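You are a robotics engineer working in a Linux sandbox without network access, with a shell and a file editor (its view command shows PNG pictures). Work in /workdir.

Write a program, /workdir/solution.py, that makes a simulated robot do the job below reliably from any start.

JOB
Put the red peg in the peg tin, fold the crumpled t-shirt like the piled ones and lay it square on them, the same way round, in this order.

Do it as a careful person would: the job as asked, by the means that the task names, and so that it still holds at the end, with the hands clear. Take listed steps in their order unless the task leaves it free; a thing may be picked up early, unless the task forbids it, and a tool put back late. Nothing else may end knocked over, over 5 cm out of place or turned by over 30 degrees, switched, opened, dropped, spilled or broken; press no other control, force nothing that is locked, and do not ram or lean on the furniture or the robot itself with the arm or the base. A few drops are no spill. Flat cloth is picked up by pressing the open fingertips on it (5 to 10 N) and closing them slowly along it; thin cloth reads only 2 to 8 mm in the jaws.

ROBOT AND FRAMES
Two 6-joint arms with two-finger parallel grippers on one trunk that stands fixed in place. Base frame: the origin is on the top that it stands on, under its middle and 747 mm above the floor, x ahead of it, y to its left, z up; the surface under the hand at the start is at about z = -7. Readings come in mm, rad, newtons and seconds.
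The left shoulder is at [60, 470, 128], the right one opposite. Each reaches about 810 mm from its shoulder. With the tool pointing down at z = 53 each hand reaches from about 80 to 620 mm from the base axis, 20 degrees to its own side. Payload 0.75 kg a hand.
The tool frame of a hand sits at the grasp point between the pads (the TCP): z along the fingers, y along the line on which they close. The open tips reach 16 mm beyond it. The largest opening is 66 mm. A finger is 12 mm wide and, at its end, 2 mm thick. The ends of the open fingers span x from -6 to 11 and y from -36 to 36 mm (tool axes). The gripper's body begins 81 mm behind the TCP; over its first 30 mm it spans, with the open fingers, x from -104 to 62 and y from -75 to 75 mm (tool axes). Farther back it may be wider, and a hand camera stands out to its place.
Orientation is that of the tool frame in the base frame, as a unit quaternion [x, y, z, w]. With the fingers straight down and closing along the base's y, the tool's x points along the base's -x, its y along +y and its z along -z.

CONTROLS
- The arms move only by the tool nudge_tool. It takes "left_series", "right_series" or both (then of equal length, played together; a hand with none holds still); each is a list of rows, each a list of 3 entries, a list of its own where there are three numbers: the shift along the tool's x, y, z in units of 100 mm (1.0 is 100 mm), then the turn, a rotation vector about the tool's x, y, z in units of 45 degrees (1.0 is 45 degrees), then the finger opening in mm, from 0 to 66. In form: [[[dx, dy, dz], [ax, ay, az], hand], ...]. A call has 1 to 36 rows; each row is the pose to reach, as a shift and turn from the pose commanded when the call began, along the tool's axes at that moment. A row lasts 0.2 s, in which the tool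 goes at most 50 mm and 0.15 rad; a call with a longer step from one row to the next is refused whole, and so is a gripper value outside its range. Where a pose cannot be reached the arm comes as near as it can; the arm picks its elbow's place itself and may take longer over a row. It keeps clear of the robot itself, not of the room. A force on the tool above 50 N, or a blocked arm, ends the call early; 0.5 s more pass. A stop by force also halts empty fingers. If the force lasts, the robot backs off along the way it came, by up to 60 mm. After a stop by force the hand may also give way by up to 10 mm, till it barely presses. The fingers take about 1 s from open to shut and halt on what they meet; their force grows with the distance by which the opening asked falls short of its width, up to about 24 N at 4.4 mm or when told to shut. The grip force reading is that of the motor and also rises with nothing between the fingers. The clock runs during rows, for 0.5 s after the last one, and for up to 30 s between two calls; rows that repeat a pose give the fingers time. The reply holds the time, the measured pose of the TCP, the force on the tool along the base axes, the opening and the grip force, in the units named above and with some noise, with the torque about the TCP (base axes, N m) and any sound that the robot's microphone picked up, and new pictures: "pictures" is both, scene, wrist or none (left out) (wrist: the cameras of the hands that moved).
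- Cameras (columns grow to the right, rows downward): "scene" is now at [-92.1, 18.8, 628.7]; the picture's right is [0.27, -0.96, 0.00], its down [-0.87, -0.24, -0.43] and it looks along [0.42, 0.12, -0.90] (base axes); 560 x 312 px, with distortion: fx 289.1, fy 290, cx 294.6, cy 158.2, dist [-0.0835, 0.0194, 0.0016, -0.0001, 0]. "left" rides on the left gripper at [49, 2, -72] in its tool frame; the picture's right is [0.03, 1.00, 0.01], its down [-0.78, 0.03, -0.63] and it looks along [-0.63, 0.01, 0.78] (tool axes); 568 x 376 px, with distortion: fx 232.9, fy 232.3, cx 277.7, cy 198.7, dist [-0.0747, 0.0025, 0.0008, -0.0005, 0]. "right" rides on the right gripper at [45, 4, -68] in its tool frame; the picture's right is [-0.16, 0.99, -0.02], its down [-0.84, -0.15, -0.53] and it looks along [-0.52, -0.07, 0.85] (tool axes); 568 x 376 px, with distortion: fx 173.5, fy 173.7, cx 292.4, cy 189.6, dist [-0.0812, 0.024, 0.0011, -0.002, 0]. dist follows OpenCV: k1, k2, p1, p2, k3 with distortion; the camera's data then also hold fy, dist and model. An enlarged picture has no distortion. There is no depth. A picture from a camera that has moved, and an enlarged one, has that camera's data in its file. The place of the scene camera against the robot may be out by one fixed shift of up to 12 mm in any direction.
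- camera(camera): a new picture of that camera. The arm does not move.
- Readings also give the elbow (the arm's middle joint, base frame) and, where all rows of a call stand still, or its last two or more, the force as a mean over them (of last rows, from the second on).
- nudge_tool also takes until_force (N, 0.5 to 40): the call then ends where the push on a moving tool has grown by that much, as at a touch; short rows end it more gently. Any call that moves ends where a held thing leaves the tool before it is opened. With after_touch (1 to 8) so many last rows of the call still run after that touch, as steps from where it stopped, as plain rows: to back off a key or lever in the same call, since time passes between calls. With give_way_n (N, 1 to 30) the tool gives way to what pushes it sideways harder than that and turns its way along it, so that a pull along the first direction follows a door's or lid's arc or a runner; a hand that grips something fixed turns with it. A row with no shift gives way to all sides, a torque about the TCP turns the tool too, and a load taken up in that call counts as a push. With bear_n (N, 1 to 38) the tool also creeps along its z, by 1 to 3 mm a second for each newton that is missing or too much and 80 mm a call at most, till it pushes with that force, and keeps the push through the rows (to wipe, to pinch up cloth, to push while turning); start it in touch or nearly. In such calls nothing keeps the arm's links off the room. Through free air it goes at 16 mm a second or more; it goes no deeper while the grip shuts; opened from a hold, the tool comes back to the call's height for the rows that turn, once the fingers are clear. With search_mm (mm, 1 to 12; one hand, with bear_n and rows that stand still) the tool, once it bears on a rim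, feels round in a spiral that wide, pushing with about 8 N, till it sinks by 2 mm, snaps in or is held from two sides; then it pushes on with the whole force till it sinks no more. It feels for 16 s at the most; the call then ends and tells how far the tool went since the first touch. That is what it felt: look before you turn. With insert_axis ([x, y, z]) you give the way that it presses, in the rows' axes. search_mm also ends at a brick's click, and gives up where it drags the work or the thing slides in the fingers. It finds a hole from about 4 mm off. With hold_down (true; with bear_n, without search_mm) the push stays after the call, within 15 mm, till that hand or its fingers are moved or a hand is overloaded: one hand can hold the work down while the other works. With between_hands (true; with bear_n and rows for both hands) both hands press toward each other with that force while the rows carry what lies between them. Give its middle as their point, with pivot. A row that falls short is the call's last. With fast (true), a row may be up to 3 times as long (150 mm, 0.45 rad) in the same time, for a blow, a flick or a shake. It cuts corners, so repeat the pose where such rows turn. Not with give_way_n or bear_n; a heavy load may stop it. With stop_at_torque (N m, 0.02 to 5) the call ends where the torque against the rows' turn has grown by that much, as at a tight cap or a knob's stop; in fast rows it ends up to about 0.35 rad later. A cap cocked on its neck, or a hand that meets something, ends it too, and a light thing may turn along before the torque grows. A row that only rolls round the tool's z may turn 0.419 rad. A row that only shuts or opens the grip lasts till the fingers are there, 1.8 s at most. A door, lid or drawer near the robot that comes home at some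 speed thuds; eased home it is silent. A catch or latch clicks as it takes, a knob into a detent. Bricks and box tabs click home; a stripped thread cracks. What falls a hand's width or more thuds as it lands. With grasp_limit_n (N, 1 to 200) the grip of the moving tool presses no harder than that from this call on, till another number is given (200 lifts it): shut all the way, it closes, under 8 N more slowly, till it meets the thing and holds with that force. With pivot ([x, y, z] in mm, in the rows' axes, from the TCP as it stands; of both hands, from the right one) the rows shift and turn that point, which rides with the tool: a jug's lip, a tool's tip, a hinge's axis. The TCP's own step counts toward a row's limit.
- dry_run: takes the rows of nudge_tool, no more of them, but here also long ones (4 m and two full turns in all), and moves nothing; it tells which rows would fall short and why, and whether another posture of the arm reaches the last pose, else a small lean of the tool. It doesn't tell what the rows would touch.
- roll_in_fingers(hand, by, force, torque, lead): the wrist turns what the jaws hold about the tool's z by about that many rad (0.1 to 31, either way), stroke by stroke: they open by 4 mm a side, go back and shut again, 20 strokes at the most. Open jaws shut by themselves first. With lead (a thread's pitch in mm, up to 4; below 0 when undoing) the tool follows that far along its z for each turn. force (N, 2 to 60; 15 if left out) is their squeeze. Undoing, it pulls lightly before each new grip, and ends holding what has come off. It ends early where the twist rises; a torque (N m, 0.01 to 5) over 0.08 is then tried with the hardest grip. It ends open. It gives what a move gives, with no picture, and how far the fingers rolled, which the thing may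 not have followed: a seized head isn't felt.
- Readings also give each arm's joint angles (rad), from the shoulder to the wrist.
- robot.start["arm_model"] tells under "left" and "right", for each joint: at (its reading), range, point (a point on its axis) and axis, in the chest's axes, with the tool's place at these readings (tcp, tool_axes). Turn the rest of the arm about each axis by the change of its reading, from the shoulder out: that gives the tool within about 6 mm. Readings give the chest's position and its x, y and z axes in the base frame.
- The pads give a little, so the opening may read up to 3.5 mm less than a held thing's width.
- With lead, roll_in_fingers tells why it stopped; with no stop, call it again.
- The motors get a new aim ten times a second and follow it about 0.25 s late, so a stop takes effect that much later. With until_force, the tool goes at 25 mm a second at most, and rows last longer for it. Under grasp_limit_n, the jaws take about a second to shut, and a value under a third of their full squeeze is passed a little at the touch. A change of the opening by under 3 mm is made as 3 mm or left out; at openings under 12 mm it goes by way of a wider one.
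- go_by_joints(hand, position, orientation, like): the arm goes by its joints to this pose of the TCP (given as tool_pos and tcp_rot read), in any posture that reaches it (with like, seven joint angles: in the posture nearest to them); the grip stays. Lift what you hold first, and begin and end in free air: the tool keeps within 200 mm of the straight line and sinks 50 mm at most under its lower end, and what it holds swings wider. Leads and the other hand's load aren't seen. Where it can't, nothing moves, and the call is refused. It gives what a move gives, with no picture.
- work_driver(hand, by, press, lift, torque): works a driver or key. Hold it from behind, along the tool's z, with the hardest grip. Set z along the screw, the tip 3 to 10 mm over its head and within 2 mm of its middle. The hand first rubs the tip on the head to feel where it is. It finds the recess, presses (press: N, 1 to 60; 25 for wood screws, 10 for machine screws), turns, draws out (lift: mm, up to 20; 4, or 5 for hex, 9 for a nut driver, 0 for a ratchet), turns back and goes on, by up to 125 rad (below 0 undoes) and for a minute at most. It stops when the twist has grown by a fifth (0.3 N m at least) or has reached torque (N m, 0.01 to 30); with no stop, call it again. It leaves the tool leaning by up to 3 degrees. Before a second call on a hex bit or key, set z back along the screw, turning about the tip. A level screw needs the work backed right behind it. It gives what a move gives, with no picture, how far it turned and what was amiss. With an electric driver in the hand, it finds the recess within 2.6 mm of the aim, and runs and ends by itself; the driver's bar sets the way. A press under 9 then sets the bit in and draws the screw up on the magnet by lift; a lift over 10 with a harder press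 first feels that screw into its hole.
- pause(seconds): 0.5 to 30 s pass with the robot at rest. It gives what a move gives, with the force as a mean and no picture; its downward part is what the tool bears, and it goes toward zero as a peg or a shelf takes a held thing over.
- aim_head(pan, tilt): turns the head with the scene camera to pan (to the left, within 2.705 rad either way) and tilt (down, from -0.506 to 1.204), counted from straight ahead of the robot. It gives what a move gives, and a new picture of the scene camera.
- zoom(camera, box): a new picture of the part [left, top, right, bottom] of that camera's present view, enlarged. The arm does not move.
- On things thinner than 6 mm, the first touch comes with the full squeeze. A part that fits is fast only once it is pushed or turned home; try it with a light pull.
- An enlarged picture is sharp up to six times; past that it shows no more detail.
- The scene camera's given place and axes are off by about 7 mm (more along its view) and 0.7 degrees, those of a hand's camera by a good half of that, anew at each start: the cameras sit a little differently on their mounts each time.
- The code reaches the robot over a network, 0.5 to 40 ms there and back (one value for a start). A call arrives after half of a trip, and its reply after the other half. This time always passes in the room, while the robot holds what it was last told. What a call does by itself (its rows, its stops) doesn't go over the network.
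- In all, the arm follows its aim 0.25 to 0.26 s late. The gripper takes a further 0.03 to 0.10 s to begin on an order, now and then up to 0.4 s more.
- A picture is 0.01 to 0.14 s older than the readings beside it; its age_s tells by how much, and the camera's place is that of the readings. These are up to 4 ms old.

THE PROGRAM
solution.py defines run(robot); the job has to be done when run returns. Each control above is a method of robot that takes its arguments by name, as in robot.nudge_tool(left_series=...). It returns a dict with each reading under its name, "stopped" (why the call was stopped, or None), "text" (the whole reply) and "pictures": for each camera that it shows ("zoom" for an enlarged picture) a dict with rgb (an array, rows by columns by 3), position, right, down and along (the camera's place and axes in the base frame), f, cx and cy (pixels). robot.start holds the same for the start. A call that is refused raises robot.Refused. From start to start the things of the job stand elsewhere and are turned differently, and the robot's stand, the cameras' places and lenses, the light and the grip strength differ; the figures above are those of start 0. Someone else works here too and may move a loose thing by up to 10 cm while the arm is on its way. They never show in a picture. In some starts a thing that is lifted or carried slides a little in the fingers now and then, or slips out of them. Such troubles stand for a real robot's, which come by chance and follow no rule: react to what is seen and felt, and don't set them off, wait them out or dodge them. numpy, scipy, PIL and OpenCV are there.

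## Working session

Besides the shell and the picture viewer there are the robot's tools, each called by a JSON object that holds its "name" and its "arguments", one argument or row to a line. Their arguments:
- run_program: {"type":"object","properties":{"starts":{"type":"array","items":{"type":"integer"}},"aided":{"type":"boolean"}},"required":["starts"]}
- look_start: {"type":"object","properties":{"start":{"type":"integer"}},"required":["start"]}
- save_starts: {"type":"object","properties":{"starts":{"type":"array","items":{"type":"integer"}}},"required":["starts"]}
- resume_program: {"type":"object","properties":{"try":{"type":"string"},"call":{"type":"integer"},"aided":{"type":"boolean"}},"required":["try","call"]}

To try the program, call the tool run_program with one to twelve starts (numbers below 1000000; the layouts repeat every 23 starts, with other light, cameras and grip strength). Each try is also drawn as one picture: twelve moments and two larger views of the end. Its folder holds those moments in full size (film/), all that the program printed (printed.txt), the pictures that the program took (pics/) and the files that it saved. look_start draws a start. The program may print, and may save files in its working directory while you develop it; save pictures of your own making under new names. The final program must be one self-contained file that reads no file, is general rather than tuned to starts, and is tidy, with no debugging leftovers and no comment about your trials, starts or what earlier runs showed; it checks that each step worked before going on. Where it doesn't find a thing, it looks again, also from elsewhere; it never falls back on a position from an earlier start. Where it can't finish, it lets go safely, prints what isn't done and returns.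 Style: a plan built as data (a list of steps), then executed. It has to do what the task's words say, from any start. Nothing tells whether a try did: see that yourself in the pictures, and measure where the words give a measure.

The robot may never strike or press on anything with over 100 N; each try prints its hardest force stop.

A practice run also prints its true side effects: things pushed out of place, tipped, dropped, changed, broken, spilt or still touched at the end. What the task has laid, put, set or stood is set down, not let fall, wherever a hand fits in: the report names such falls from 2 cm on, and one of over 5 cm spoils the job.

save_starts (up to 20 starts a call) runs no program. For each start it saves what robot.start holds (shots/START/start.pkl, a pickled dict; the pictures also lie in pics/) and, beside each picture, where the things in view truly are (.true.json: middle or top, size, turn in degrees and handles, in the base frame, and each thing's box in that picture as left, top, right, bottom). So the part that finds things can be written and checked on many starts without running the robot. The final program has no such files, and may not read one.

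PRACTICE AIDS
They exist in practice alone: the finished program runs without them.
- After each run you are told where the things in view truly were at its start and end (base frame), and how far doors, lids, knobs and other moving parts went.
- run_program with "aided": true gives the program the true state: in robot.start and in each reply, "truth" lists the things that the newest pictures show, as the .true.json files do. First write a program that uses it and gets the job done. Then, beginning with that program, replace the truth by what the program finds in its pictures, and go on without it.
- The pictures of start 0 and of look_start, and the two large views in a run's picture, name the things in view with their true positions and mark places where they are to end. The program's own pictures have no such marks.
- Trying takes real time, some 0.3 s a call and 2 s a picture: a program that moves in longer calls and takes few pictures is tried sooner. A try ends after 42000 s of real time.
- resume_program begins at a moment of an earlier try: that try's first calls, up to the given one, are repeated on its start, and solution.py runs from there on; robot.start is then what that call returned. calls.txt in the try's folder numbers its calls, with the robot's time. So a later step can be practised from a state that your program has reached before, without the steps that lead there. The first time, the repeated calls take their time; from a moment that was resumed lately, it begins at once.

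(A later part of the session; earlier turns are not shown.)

View /workdir/tmp/v.png

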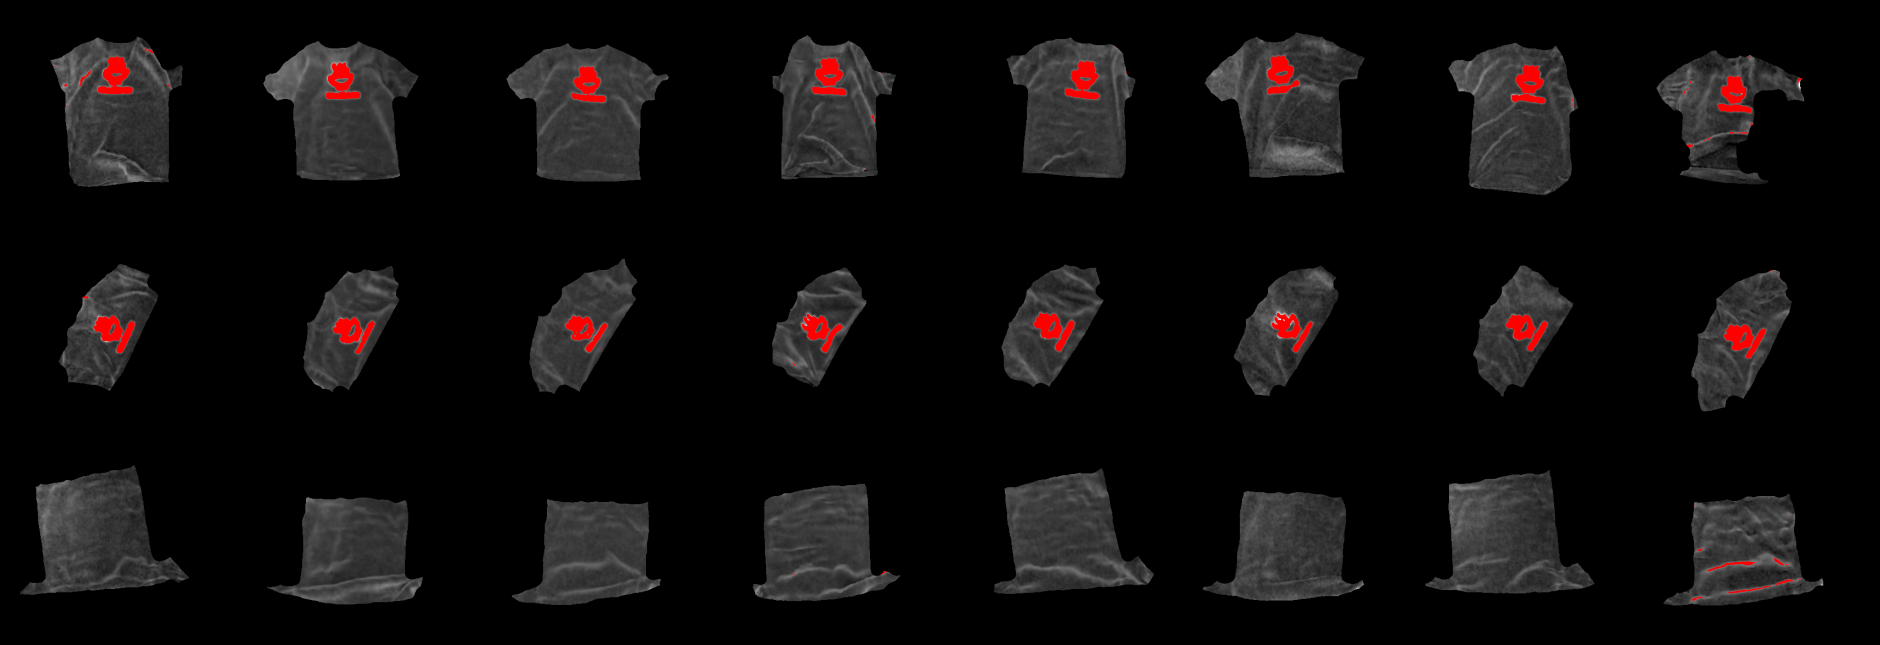

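```bash
cd /workdir && wc src/* dev/*
```

```text
    8    35   237 src/00_head.py
  194   991  8415 src/10_motion.py
  106   497  4284 src/20_camera.py
  146   854  7032 src/30_things.py
  205  1066  9314 src/40_job.py
  101   697  5479 src/50_spread.py
   99   782  5769 src/60_fold.py
   67   285  4468 dev/dbg.py
  111   314  6488 dev/dbg0.py
   13    14   631 dev/e1.py
   23    55  1583 dev/e10.py
   30   113  2368 dev/e11.py
   23    77  1702 dev/e12.py
    5     6   251 dev/e2.py
   13    41   721 dev/e3.py
   27    61  1769 dev/e4.py
   20    59  1296 dev/e5.py
   14    16   714 dev/e6.py
   14    44   846 dev/e7.py
   22    52  1561 dev/e8.py
   18    47  1032 dev/e9.py
   17    37  1173 dev/f1.py
    5     6   599 dev/f2.py
    5     6   429 dev/f3.py
  129   429  7277 dev/lib0.py
 1415  6584 75438 total
```

```bash
cd /workdir && cat src/00_head.py src/10_motion.py src/20_camera.py
```

```text
"""Put the red peg in its tin, fold the crumpled t-shirt and lay it on the pile."""

from collections import namedtuple

import cv2
import numpy as np
from scipy.optimize import least_squares
from scipy.spatial.transform import Rotation


# ---------------------------------------------------------------- geometry

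HANDS = ("left", "right")
SIDE = {"left": 1.0, "right": -1.0}
UP = np.array([0.0, 0.0, 1.0])
FINGERS_DOWN = Rotation.from_quat([0, 1, 0, 0])
TIP = 16.0  # from the TCP to the fingertips
WIDE = 66.0  # largest opening
ROW_S = 0.2
SPRING_LEVER = 540.0  # at this distance from the shoulder the arm gives 1 mm to a newton
# Balls (x, y, z, radius) that enclose a hand, from its fingertips in tool axes, and the trunk with its head.
HAND_BALLS = np.array([(0, 62, -112, 22), (0, -62, -112, 22), (-72, 0, -125, 36), (62, 0, -95, 30),
                       (0, 0, -60, 22), (0, 0, -150, 45), (0, 0, -216, 48)], float)
TRUNK_BALLS = np.array([(-0.146 * z, 0, z, 28 if z < 600 else 70) for z in range(30, 631, 30)])


class Trouble(Exception):
    """A step did not work."""


def vec(*values):
    return np.array(values, float)


def unit(v):
    v = np.asarray(v, float)
    return v / max(np.linalg.norm(v), 1e-9)


def at(xy, z):
    return vec(xy[0], xy[1], z)


def heading(v):
    return np.degrees(np.arctan2(v[1], v[0]))


def direction(degrees):
    return vec(np.cos(np.radians(degrees)), np.sin(np.radians(degrees)))


def wrap(degrees, period=360.0):
    return (degrees + period / 2) % period - period / 2


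def turn(yaw):
    return Rotation.from_euler("z", yaw, degrees=True)


def pointing(yaw, lean=0.0, toward=None):
    """Fingers down, closing across the heading `yaw`, with the tips leaned to the heading `toward`."""
    d = direction(yaw if toward is None else toward)
    tilt = Rotation.from_rotvec(np.radians(lean) * vec(d[1], -d[0], 0))
    return tilt * turn(yaw) * FINGERS_DOWN


def trunk_gap(tip, rot):
    """The room between the trunk and a hand in this pose."""
    apart = np.linalg.norm((tip + rot.apply(HAND_BALLS[:, :3]))[:, None] - TRUNK_BALLS[:, :3], axis=-1)
    return (apart - HAND_BALLS[:, 3:] - TRUNK_BALLS[:, 3]).min()


# ---------------------------------------------------------------- arms

Way = namedtuple("Way", "tip rot opening", defaults=(None, None, None))
Posture = namedtuple("Posture", "stretch roll bend spin")


class Arms:
    """Moves the fingertips through poses given in the base frame."""

    def __init__(self, robot):
        self.robot = robot
        self.reading = robot.start
        self.shoulder, self.links, self.aim = {}, {}, {}
        self.offset = {hand: np.zeros(3) for hand in HANDS}
        for hand in HANDS:
            model = robot.start["arm_model"][hand]
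            chain = np.array([model["point"][i] for i in (1, 3, 5)] + [model["tcp"]])
            self.shoulder[hand] = chain[0] + robot.start["chest position"]
            self.links[hand] = np.linalg.norm(np.diff(chain, axis=0), axis=1)
            self.aim[hand] = Way(self.tip(hand), self.rot(hand), min(self.opening(hand), WIDE))

    def rot(self, hand):
        return Rotation.from_quat(self.reading[hand + "_tcp_rot"])

    def tip(self, hand):
        return self.reading[hand + "_tool_pos"] + TIP * self.rot(hand).apply(UP) + self.offset[hand]

    def correct(self, hand, shift):
        """Take note that the fingertips lie this far from where they are read."""
        self.offset[hand] = self.offset[hand] + shift
        self.aim[hand] = self.aim[hand]._replace(tip=self.aim[hand].tip + shift)

    def opening(self, hand):
        return self.reading[hand + "_opening"]

    def bearing(self, hand, point):
        """Heading from the shoulder to a point."""
        return heading(np.asarray(point[:2]) - self.shoulder[hand][:2])

    def posture(self, hand, tip, rot):
        """Stretch of the arm (1 is straight) and its wrist angles in a pose, elbow up."""
        upper, fore, palm = self.links[hand]
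        _, across, along = rot.as_matrix().T
        wrist = tip - (palm + TIP) * along - self.shoulder[hand]
        span = np.linalg.norm(wrist)
        out = unit(at(wrist, 0))
        hinge = np.cross(UP, out)
        rise = np.arcsin(wrist[2] / span) + np.arccos(
            np.clip((upper**2 + span**2 - fore**2) / (2 * upper * span), -1, 1))
        forearm = unit(wrist - upper * (np.cos(rise) * out + np.sin(rise) * UP))
        axis = unit(np.cross(forearm, along))
        return Posture(span / (upper + fore),
                       np.arctan2(np.cross(hinge, axis) @ forearm, hinge @ axis),
                       np.arccos(np.clip(forearm @ along, -1, 1)),
                       np.arctan2(np.cross(axis, across) @ along, axis @ across))

    def reaches(self, hand, tip, rot):
        p = self.posture(hand, tip, rot)
        return p.stretch < 0.975 and abs(p.roll) < 2.4 and 0.3 < p.bend < 2.05 and abs(p.spin) < 2.8

    def leaning(self, hand, tip, yaw=None, least=0.0):
        """The pose with the smallest lean away from the shoulder that reaches `tip`."""
        tip = np.asarray(tip, float)
        toward = self.bearing(hand, tip)
        for lean in np.arange(least, 100, 2.0):
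            rot = pointing(toward if yaw is None else yaw, lean, toward)
            if self.reaches(hand, tip, rot):
                return Way(tip, rot)
        raise Trouble(f"the {hand} hand cannot reach {np.round(tip)}")

    def move(self, ways, speed=220.0, **options):
        """Go through waypoints ({hand: Way or list of Ways}); unset fields stay as they are."""
        ways = {h: w if isinstance(w, list) else [w] for h, w in ways.items()}
        now = {h: self.aim[h] for h in ways}
        rows = []
        for leg in zip(*ways.values()):
            goal = {h: Way(*(old if new is None else new for old, new in zip(now[h], w)))
                    for h, w in zip(ways, leg)}
            shift = {h: goal[h].tip - now[h].tip for h in ways}
            twist = {h: (goal[h].rot * now[h].rot.inv()).as_rotvec() for h in ways}
            count = max(1, *(int(np.ceil(max(np.linalg.norm(shift[h]) / (speed * ROW_S),
                                             np.linalg.norm(twist[h]) / 0.145))) for h in ways))
            rows += [{h: Way(now[h].tip + part * shift[h],
                             Rotation.from_rotvec(part * twist[h]) * now[h].rot, goal[h].opening)
                      for h in ways} for part in np.arange(1, count + 1) / count]
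            now = rows[-1]
        for first in range(0, len(rows), 36):
            if not self.play(rows[first:first + 36], **options):
                return False
        return True

    def play(self, rows, **options):
        """One call of nudge_tool; True if it ran to its end."""
        series = {}
        for hand in rows[0]:
            back = self.aim[hand].rot.inv()
            series[hand + "_series"] = [
                [((back.apply(w.tip - self.aim[hand].tip - TIP * w.rot.apply(UP)) + TIP * UP) / 100).tolist(),
                 ((back * w.rot).as_rotvec() / (np.pi / 4)).tolist(), float(w.opening)]
                for w in (row[hand] for row in rows)]
        self.reading = self.robot.nudge_tool(**series, **options)
        text = self.reading["text"]
        whole = not self.reading["stopped"] and "out of reach" not in text
        for hand, last in rows[-1].items():
            if whole:
                self.aim[hand] = last
            elif "on the row's line" in text:
                start = self.aim[hand].tip
                line = unit(last.tip - start)
                self.aim[hand] = last._replace(tip=start + line * ((self.tip(hand) - start) @ line))
            else:
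                self.aim[hand] = Way(self.tip(hand), self.rot(hand), last.opening)
        return whole

    def grip(self, hands, opening):
        self.move({h: Way(opening=opening) for h in hands})

    def lag(self, hand):
        """How far the fingertips rest from where they were sent."""
        return self.tip(hand) - self.aim[hand].tip

    def bear(self, hand, rows=7, slide=np.zeros(3), force=5.0):
        """Creep down until the hand presses with this force, sliding on the way if asked."""
        start = self.aim[hand]
        self.play([{hand: start._replace(tip=start.tip + slide * (i + 1) / rows)} for i in range(rows)],
                  bear_n=force, insert_axis=start.rot.inv().apply(-UP).tolist())
        lever = np.linalg.norm((self.tip(hand) - self.shoulder[hand])[:2])
        sunk = self.reading[hand + "_contact_force"][2] * (lever / SPRING_LEVER) ** 2
        self.aim[hand] = self.aim[hand]._replace(tip=at(self.aim[hand].tip, self.tip(hand)[2] - sunk))


# ---------------------------------------------------------------- cameras

class Picture:
    """A picture with its camera; `error` shifts (mm) and turns (rad) the camera in its own axes."""

    def __init__(self, data, error=np.zeros(6)):
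        self.data, self.rgb = data, data["rgb"]
        axes = np.array([data["right"], data["down"], data["along"]], float).T
        self.position = data["position"] + axes @ error[:3]
        self.axes = axes @ Rotation.from_rotvec(error[3:6]).as_matrix()
        self.focal = vec(data["f"], data.get("fy", data["f"]))
        self.centre = vec(data["cx"], data["cy"])
        self.radial = data.get("dist", (0, 0))[:2]

    def bulge(self, flat):
        r2 = np.minimum((flat**2).sum(-1, keepdims=True), 5.0)
        return 1 + self.radial[0] * r2 + self.radial[1] * r2**2

    def project(self, points):
        local = (points - self.position) @ self.axes
        flat = local[..., :2] / np.maximum(local[..., 2:], 1.0)
        return self.centre + self.focal * flat * self.bulge(flat)

    def ray(self, pixels):
        flat = seen = (pixels - self.centre) / self.focal
        for _ in range(8):
            flat = seen / self.bulge(flat)
        return flat @ self.axes[:, :2].T + self.axes[:, 2]

    def on_level(self, pixels, z):
        """Where (x, y) the rays of these pixels meet the level `z`."""
        ray = self.ray(pixels)
        return self.position[:2] + ray[..., :2] * (z - self.position[2]) / np.minimum(ray[..., 2:], -1e-3)


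def find_fingertips(picture, tip, rot):
    """The pixel where the dark wedge of the shut fingers ends, and how well it fits (0 to 1)."""
    _, across, along = rot.as_matrix().T

    def wedge(length, margin=0):
        half = 1.5 + 0.48 * length
        outline = tip + np.array([1.5 * across, half * across - length * along,
                                  -half * across - length * along, -1.5 * across])
        pixels = picture.project(outline) - picture.project(tip) + 100
        mask = cv2.fillPoly(np.zeros((201, 201), np.uint8), [np.round(pixels * 16).astype(np.int32)], 1, shift=4)
        return cv2.dilate(mask, disc(margin)) > 0

    red = channels(picture)[0]
    dark, light = np.percentile(red, (4, 70))
    finger = np.clip(2 * (light - red) / max(light - dark, 0.1) - 0.5, 0, 1)
    inner, ring = wedge(28), wedge(22, 12) & ~wedge(60)
    _, fit, _, pixel = cv2.minMaxLoc(cv2.filter2D(finger, -1, inner / inner.sum() - ring / ring.sum()))
    return vec(*pixel), fit


def channels(picture):
    """Logarithms of red, green and blue, whose differences do not change with the light."""
    return cv2.split(np.log(cv2.GaussianBlur(picture.rgb.astype(np.float32), (0, 0), 0.8) + 8))


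def disc(radius):
    return cv2.getStructuringElement(cv2.MORPH_ELLIPSE, (2 * radius + 1,) * 2)


def patches(mask):
    """Outer outlines (column, row) of the patches of a mask, largest first."""
    found = cv2.findContours(mask.astype(np.uint8), cv2.RETR_EXTERNAL, cv2.CHAIN_APPROX_NONE)[0]
    return [c[:, 0] for c in sorted(found, key=cv2.contourArea, reverse=True)]


def filled(shape, outlines):
    return cv2.fillPoly(np.zeros(shape, np.uint8), outlines, 1)


def area(outline):
    return cv2.contourArea(outline.astype(np.float32))


def depth_in(outline, point):
    """How far a point lies inside an outline; below 0 outside."""
    return cv2.pointPolygonTest(outline.astype(np.float32), (float(point[0]), float(point[1])), True)


class Box(namedtuple("Box", "centre yaw length width", defaults=(0.0, 0.0))):
    """A rectangle on the table; its own axes run along `yaw` and to the left of it."""

    @classmethod
    def around(cls, outline):
        centre, (a, b), angle = cv2.minAreaRect(outline.astype(np.float32))
        return cls(vec(*centre), wrap(angle if a >= b else angle + 90, 180), max(a, b), min(a, b))

    @property
    def axes(self):
        return np.array([direction(self.yaw), direction(self.yaw + 90)])

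    @property
    def outline(self):
        return self.centre + vec((1, 1), (-1, 1), (-1, -1), (1, -1)) * (self.length / 2, self.width / 2) @ self.axes

    def point(self, along, across):
        return self.centre + vec(along, across) @ self.axes

    def local(self, points):
        return (points - self.centre) @ self.axes.T
```

```bash
cd /workdir && cat src/30_things.py src/40_job.py
```

```text
# ---------------------------------------------------------------- things on the table

GRID = 1.5  # mm to a cell of the view from above
TIN_HEIGHT, PILE_HEIGHT, BASKET_HEIGHT, PEG_HEIGHT = 34.0, 41.0, 74.0, 16.0


class View:
    """A region ((x, y) low and high) of the table as one picture shows it."""

    def __init__(self, picture, region, table):
        self.picture, self.table, self.low = picture, table, vec(*region[0])
        self.xy = np.dstack(np.meshgrid(*(np.arange(a, b, GRID) for a, b in zip(*region)), indexing="ij"))
        self.red, self.green, self.blue = channels(picture)
        rows, columns = self.red.shape
        seen = picture.on_level(np.dstack(np.meshgrid(np.arange(columns), np.arange(rows))), table)
        self.within = ((seen > region[0]) & (seen < region[1])).all(-1)

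    def above(self, image, height):
        """An image of the picture's size, seen from above as if it all lay at this height."""
        points = np.dstack([self.xy, np.full(self.xy.shape[:2], self.table + height)])
        return cv2.remap(image.astype(np.float32), self.picture.project(points).astype(np.float32),
                         None, cv2.INTER_LINEAR)

    def footprints(self, mask, *heights):
        """Outlines (x, y) of the masked things, whose sides are upright between these heights."""
        cells = np.all([self.above(mask, height) > 0.5 for height in heights], axis=0)
        return [self.low + GRID * patch[:, ::-1] for patch in patches(cells)]

    def standing_out(self, tint, by):
        """Convex patches that have this much more of a tint than the table."""
        mask = self.within & (tint > np.median(tint[self.within]) + by)
        gap = disc(int(np.ceil(self.picture.focal[0] / 160)))
        mask = cv2.morphologyEx(mask.astype(np.uint8), cv2.MORPH_CLOSE, gap)
        return filled(mask.shape, [cv2.convexHull(patch) for patch in patches(mask)])

    def patch_like(self, tint, size, *heights):
        """Outline of the most tinted patch of about this length and width, or None."""
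        def misfit(outline):
            return np.linalg.norm(vec(*Box.around(outline)[2:]) - size)

        found = [outline for by in (1.2, 0.9, 0.7, 0.55, 0.42, 0.3, 0.22, 0.15)
                 for outline in self.footprints(self.standing_out(tint, by), *heights)[:3]]
        found = [outline for outline in found if misfit(outline) < 0.22 * size[0]]
        return min((o for o in found if depth_in(o, found[0].mean(0)) > 0), key=misfit, default=None)

    def cloth(self):
        """Pixels of the green shirts, with their prints."""
        tint = self.green - self.red
        sure = tint[self.within & (tint > 0.22)]
        limit = 0.5 * np.median(sure) - 0.09 if sure.size else np.inf
        mask = (tint > max(limit, 0.08)) & (self.green - self.blue > 0.04)
        return filled(mask.shape, patches(cv2.morphologyEx(mask.astype(np.uint8), cv2.MORPH_OPEN, disc(1))))


def find_peg(view):
    outline = view.patch_like(view.red - 1.4 * view.green + 0.4 * view.blue, (76, 22), 0.6 * PEG_HEIGHT)
    if outline is None:
        return None
    spread = cv2.moments(outline.astype(np.float32))
    return Box.around(outline)._replace(yaw=heading(vec(spread["mu20"] - spread["mu02"], 2 * spread["mu11"])) / 2)


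def find_tin(view):
    outline = view.patch_like(1.6 * view.green - view.blue, (141, 76), 0, TIN_HEIGHT + 1)
    return None if outline is None else Box.around(outline)


def free_place_in(view, tin):
    """A place in the tin, away from the blue pegs that lie there already."""
    local = tin.local(view.xy)
    inside = (np.abs(local) < vec(tin.length, tin.width) / 2).all(-1)
    taken = inside & (view.above(view.blue - view.red, PEG_HEIGHT) > 0.1)
    return tin.point(*(-np.clip(local[taken].mean(0), (-14, -10), (14, 10)))) if taken.any() else tin.centre


def find_basket(view):
    outlines = view.footprints(view.standing_out(view.blue - view.cloth(), 0.45), BASKET_HEIGHT)
    return outlines[0] if outlines else None


def find_pile(view):
    for outline in view.footprints(view.cloth(), 8, PILE_HEIGHT - 6):
        box = Box.around(outline)
        if 190 < box.length < 290 and 150 < box.width < 240 and area(outline) > 0.85 * box.length * box.width:
            return box
    return None


def loose_cloth(view, pile, *heights):
    """Outlines of the cloth that is not the pile."""
    mask = view.cloth()
    grown = pile._replace(length=pile.length + 22, width=pile.width + 18).outline
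    corners = view.picture.project(np.array([at(xy, view.table + z) for xy in grown for z in (5, PILE_HEIGHT)]))
    cv2.fillPoly(mask, [cv2.convexHull(corners.astype(np.int32))], 0)
    return [outline for outline in view.footprints(mask, *heights) if area(outline) > 500]


def extent(points, start, end, share=50):
    """How far points (place, reach) typically reach between two places; nan where there are none."""
    slices = [points[(points[:, 0] >= a) & (points[:, 0] < a + 5), 1] for a in np.arange(start, end, 5)]
    reaches = [s.max() for s in slices if s.size]
    return np.percentile(reaches, share) if reaches else np.nan


class Shape:
    """Cloth in the axes of a frame: u from the collar toward the hem, v to the left."""

    def __init__(self, outlines, frame):
        self.points = frame.local(np.vstack(outlines))

    def side(self, hand, start, end, share=50):
        """How far the cloth reaches to one side between two values of u."""
        return extent(self.points * (1, SIDE[hand]), start, end, share)

    def end(self, way, start, end, share=50):
        """The u of the far (way 1) or near (way -1) end between two values of v."""
        return way * extent(self.points[:, ::-1] * (1, way), min(start, end), max(start, end), share)

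    def corner(self, hand):
        """The u of a far corner and how far it lies to its side, from the edges that meet there."""
        end, out = self.points[np.argmax(self.points @ direction(SIDE[hand] * 40))] * (1, SIDE[hand])
        for _ in range(2):
            end = self.end(1, SIDE[hand] * (out - 45), SIDE[hand] * (out - 12))
            out = self.side(hand, end - 45, end - 12)
        return end, out


def tips_of(outline, reach=45.0):
    """Corners that stick out of an outline, as (point, outward direction, angle in degrees)."""
    way = np.r_[0, np.cumsum(np.linalg.norm(np.diff(outline, axis=0), axis=1))]
    line = np.column_stack([np.interp(np.arange(0, way[-1], 2.0), way, c) for c in outline.T])
    span = int(reach / 2)
    before, after = np.roll(line, span, axis=0) - line, np.roll(line, -span, axis=0) - line
    angle = np.abs(wrap(heading(before.T) - heading(after.T)))
    tips = []
    for i in np.argsort(angle):
        inward = unit(before[i] + after[i])
        if (angle[i] < 130 and depth_in(outline, line[i] + 10 * inward) > 0
                and all(np.linalg.norm(line[i] - tip.point) > 0.8 * reach for tip in tips)):
            tips.append(Tip(line[i], -inward, angle[i]))
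    return tips


Tip = namedtuple("Tip", "point outward angle")


# ---------------------------------------------------------------- looking and handling

HEAD = (0.0, 1.19)  # pan and tilt that show the whole table
OTHER_HEADS = ((0.5, 1.1), (-0.5, 1.1), (0.0, 0.9))
TABLE = ((-140, -380), (590, 380))
PEG_REGION = ((20, -380), (520, 240))
BASKET_REGION = ((150, 150), (590, 650))
SIGHTINGS = {"left": ((500, 170), (380, 60), (230, -15), (210, 190)),
             "right": ((500, -200), (360, -60), (230, 15), (150, -230))}
BARE_SPOTS = ((450, 150), (500, 200), (400, 50), (320, -20), (370, 230))


class Job:
    """What the robot knows of the room, and the moves that the steps share."""

    def __init__(self, robot):
        self.robot, self.arms = robot, Arms(robot)
        self.camera_error = np.zeros(6)
        self.head = self.overview = None
        self.table = -5.0
        self.tin = self.pile = self.basket = self.shirt = None

    def turn_head(self, head):
        if head != self.head:
            self.head = head
            self.overview = self.robot.aim_head(pan=head[0], tilt=head[1])["pictures"]["scene"]

    def picture_of(self, points):
        """An enlarged picture that takes in these points."""
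        pixels = Picture(self.overview, self.camera_error).project(np.array(points, float))
        low, high, whole = pixels.min(0), pixels.max(0), vec(*self.overview["rgb"].shape[1::-1])
        size = whole * np.clip(((high - low) / whole).max(), 1 / 6, 0.99)
        corner = np.clip((low + high - size) / 2, 0, whole - size - 0.01)
        zoom = self.robot.zoom(camera="scene", box=np.r_[corner, corner + size].tolist())
        return Picture(zoom["pictures"]["zoom"], self.camera_error)

    def view(self, region, head=HEAD):
        self.turn_head(head)
        xs, ys = zip(*region)
        return View(self.picture_of([(x, y, self.table + 10) for x in xs for y in ys]), region, self.table)

    def seek(self, name, find, region):
        """Find a thing in a region; failing that, look again with the hands away and the head turned."""
        thing = find(self.view(region))
        for head in (HEAD,) + OTHER_HEADS:
            if thing is None:
                self.park()
                thing = find(self.view(TABLE, head))
        if thing is None:
            raise Trouble(f"cannot see {name}")
        return thing

    def above(self, xy, height):
        return at(xy, self.table + height)

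    def park(self, hands=HANDS):
        """Raise the hands and take them to the sides, out of the view."""
        arms = self.arms
        arms.move({h: [arms.leaning(h, at(arms.aim[h].tip, max(arms.aim[h].tip[2], 150))),
                       arms.leaning(h, (300, SIDE[h] * 440, 190))] for h in hands})

    def hover(self, ways, height, clearance=60.0):
        """Bring the fingertips down to `height` over the given poses, making up for the arms' lag."""
        arms = self.arms
        if not arms.move({h: [w._replace(tip=w.tip + (height + clearance) * UP), Way(w.tip + (height + 10) * UP)]
                          for h, w in ways.items()}):
            raise Trouble("a hand did not get to its place")
        arms.move({h: Way(w.tip + height * UP - arms.lag(h)) for h, w in ways.items()})

    def lower(self, hand, height):
        """Sink gently to this height over the table, or until something is met; gives the height reached."""
        arms = self.arms
        for _ in range(2):
            left = arms.tip(hand)[2] - self.table - height
            if left > 1.5:
                arms.move({hand: Way(arms.aim[hand].tip - left * UP)}, speed=25, until_force=6)
        return arms.tip(hand)[2] - self.table

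    def pinch(self, ways):
        """Press the open fingertips on the cloth at these poses and shut them."""
        self.hover(ways, 10)
        for hand in ways:
            self.arms.bear(hand)
        self.arms.grip(ways, 0)
        self.check_hold(ways)

    def check_hold(self, hands, least=0.6):
        for hand in hands:
            if self.arms.opening(hand) < least:
                raise Trouble(f"the {hand} hand has no hold")

    def carry(self, ways, **options):
        """Move with something in the hands and check that it is still there."""
        arrived = self.arms.move(ways, **options)
        self.check_hold(ways)
        if not arrived:
            raise Trouble("a move was cut short")


def around(xy, reach):
    return xy - reach, xy + reach


# ---------------------------------------------------------------- steps: getting ready

def calibrate(job):
    """Sight the shut fingertips to learn how far camera and arms are out, then feel for the table."""
    arms, sights = job.arms, []
    job.turn_head(HEAD)
    arms.grip(HANDS, 0)
    job.park()
    for hand, spots in SIGHTINGS.items():
        for i, spot in enumerate(spots):
            sight = at(spot, 120) - job.overview["position"]
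            slant = np.degrees(np.arccos(-unit(sight)[2]))
            rot = pointing(heading(sight) - SIDE[hand] * 20 * (i % 2), max(54 - slant, 0), heading(sight) + 180)
            arms.move({hand: Way(at(spot, 120), rot)})
            tip = arms.tip(hand)
            picture = job.picture_of([tip + (x, y, 0) for x in (-55, 55) for y in (-55, 55)])
            pixel, fit = find_fingertips(picture, tip, arms.rot(hand))
            if fit > 0.5:
                sights.append((HANDS.index(hand), tip, picture.data, pixel))
        job.park([hand])

    def misses(x):
        return np.array([Picture(data, x[:6]).on_level(pixel, tip[2]) - tip[:2] - x[6:].reshape(2, 2)[k]
                         for k, tip, data, pixel in sights]).reshape(-1, 2)

    usual = vec(9, 9, 11, 0.012, 0.012, 0.012, 4, 2, 4, 2)
    error = least_squares(lambda x: np.r_[misses(x).ravel() / 2, x / usual], 0 * usual, x_scale=usual, loss="soft_l1").x
    if (np.linalg.norm(misses(error), axis=1) < 6).sum() < 5:
        raise Trouble("the fingertips were not seen clearly")
    job.camera_error = error[:6]
    for hand, shift in zip(HANDS, error[6:].reshape(2, 2)):
        arms.correct(hand, at(shift, 0))

    view = job.view(TABLE)
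    things = view.footprints(view.cloth(), 0) + [box.outline for box in (find_peg(view), find_tin(view)) if box]
    job.basket = find_basket(job.view(BASKET_REGION))
    things += [job.basket] if job.basket is not None else []
    spot = min(BARE_SPOTS, key=lambda xy: max((depth_in(thing, xy) for thing in things), default=0))
    job.hover({"left": Way(job.above(spot, 0), pointing(arms.bearing("left", spot)))}, 20, 110)
    arms.bear("left", rows=16)
    if abs(arms.tip("left")[2] - job.table) > 17:
        raise Trouble("the table was not felt where it should be")
    job.table = arms.tip("left")[2]
    job.park(["left"])


# ---------------------------------------------------------------- steps: the peg

def peg_holds(job, peg, place):
    """A hand and its orientations to take the peg, to carry it and to lay it lengthwise in the tin."""
    tilts = sorted(((lean, cant) for lean in range(0, 41, 5) for cant in range(-20, 21, 5)),
                   key=lambda tilt: tilt[0] + 3 * abs(tilt[1]))
    for lean, cant in tilts:
        for hand in ("right", "left"):
            def rots(xy, axis):
                yaws = sorted((axis, axis + 180), key=lambda yaw: abs(wrap(yaw - job.arms.bearing(hand, xy) / 2)))
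                poses = [turn(yaw) * Rotation.from_euler("x", cant, degrees=True) * pointing(0, lean) for yaw in yaws]
                return [rot for rot in poses if all(job.arms.reaches(hand, job.above(xy, z), rot) for z in (0, 150))]

            take, lay = rots(peg.centre, peg.yaw), rots(place, job.tin.yaw)
            if take and lay:
                return hand, take[0], job.arms.leaning(hand, job.above(place, 150)).rot, lay[0]
    raise Trouble("the red peg is out of reach")


def stow_peg(job):
    """Set the red peg down in the tin."""
    arms = job.arms
    if peg_is_stowed(job):
        return
    peg = job.seek("the red peg", find_peg, PEG_REGION)
    hand, take, bring, lay = peg_holds(job, peg, job.tin.centre)
    arms.move({hand: Way(job.above(peg.centre, 150), take, 46)})
    again = find_peg(job.view(around(peg.centre, 150)))
    if again and np.linalg.norm(again.centre - peg.centre) > 20:
        raise Trouble("the red peg has moved")
    job.hover({hand: Way(job.above(peg.centre, 0))}, 24, 20)
    if job.lower(hand, 3) > PEG_HEIGHT - 4:
        raise Trouble("the fingers came down on something")
    arms.grip([hand], 0)
    job.check_hold([hand], 8)
    grasp_height = arms.tip(hand)[2] - job.table
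    job.carry({hand: [Way(job.above(peg.centre, 110)), Way(job.above(job.tin.centre, 150), bring), Way(rot=lay)]})

    view = job.view(around(job.tin.centre, 170))
    job.tin = find_tin(view) or job.tin
    place = job.above(free_place_in(view, job.tin), grasp_height)
    job.hover({hand: Way(place)}, TIN_HEIGHT + 8, 30)
    job.lower(hand, grasp_height + 5)
    arms.grip([hand], arms.opening(hand) + 10)
    arms.move({hand: Way(arms.aim[hand].tip + 80 * UP)})
    job.park([hand])
    if not peg_is_stowed(job):
        raise Trouble("the red peg is not in the tin")


def peg_is_stowed(job):
    job.tin = job.seek("the peg tin", find_tin, PEG_REGION)
    peg = find_peg(job.view(around(job.tin.centre, 110)))
    return peg is not None and depth_in(job.tin.outline, peg.centre) > 8
```

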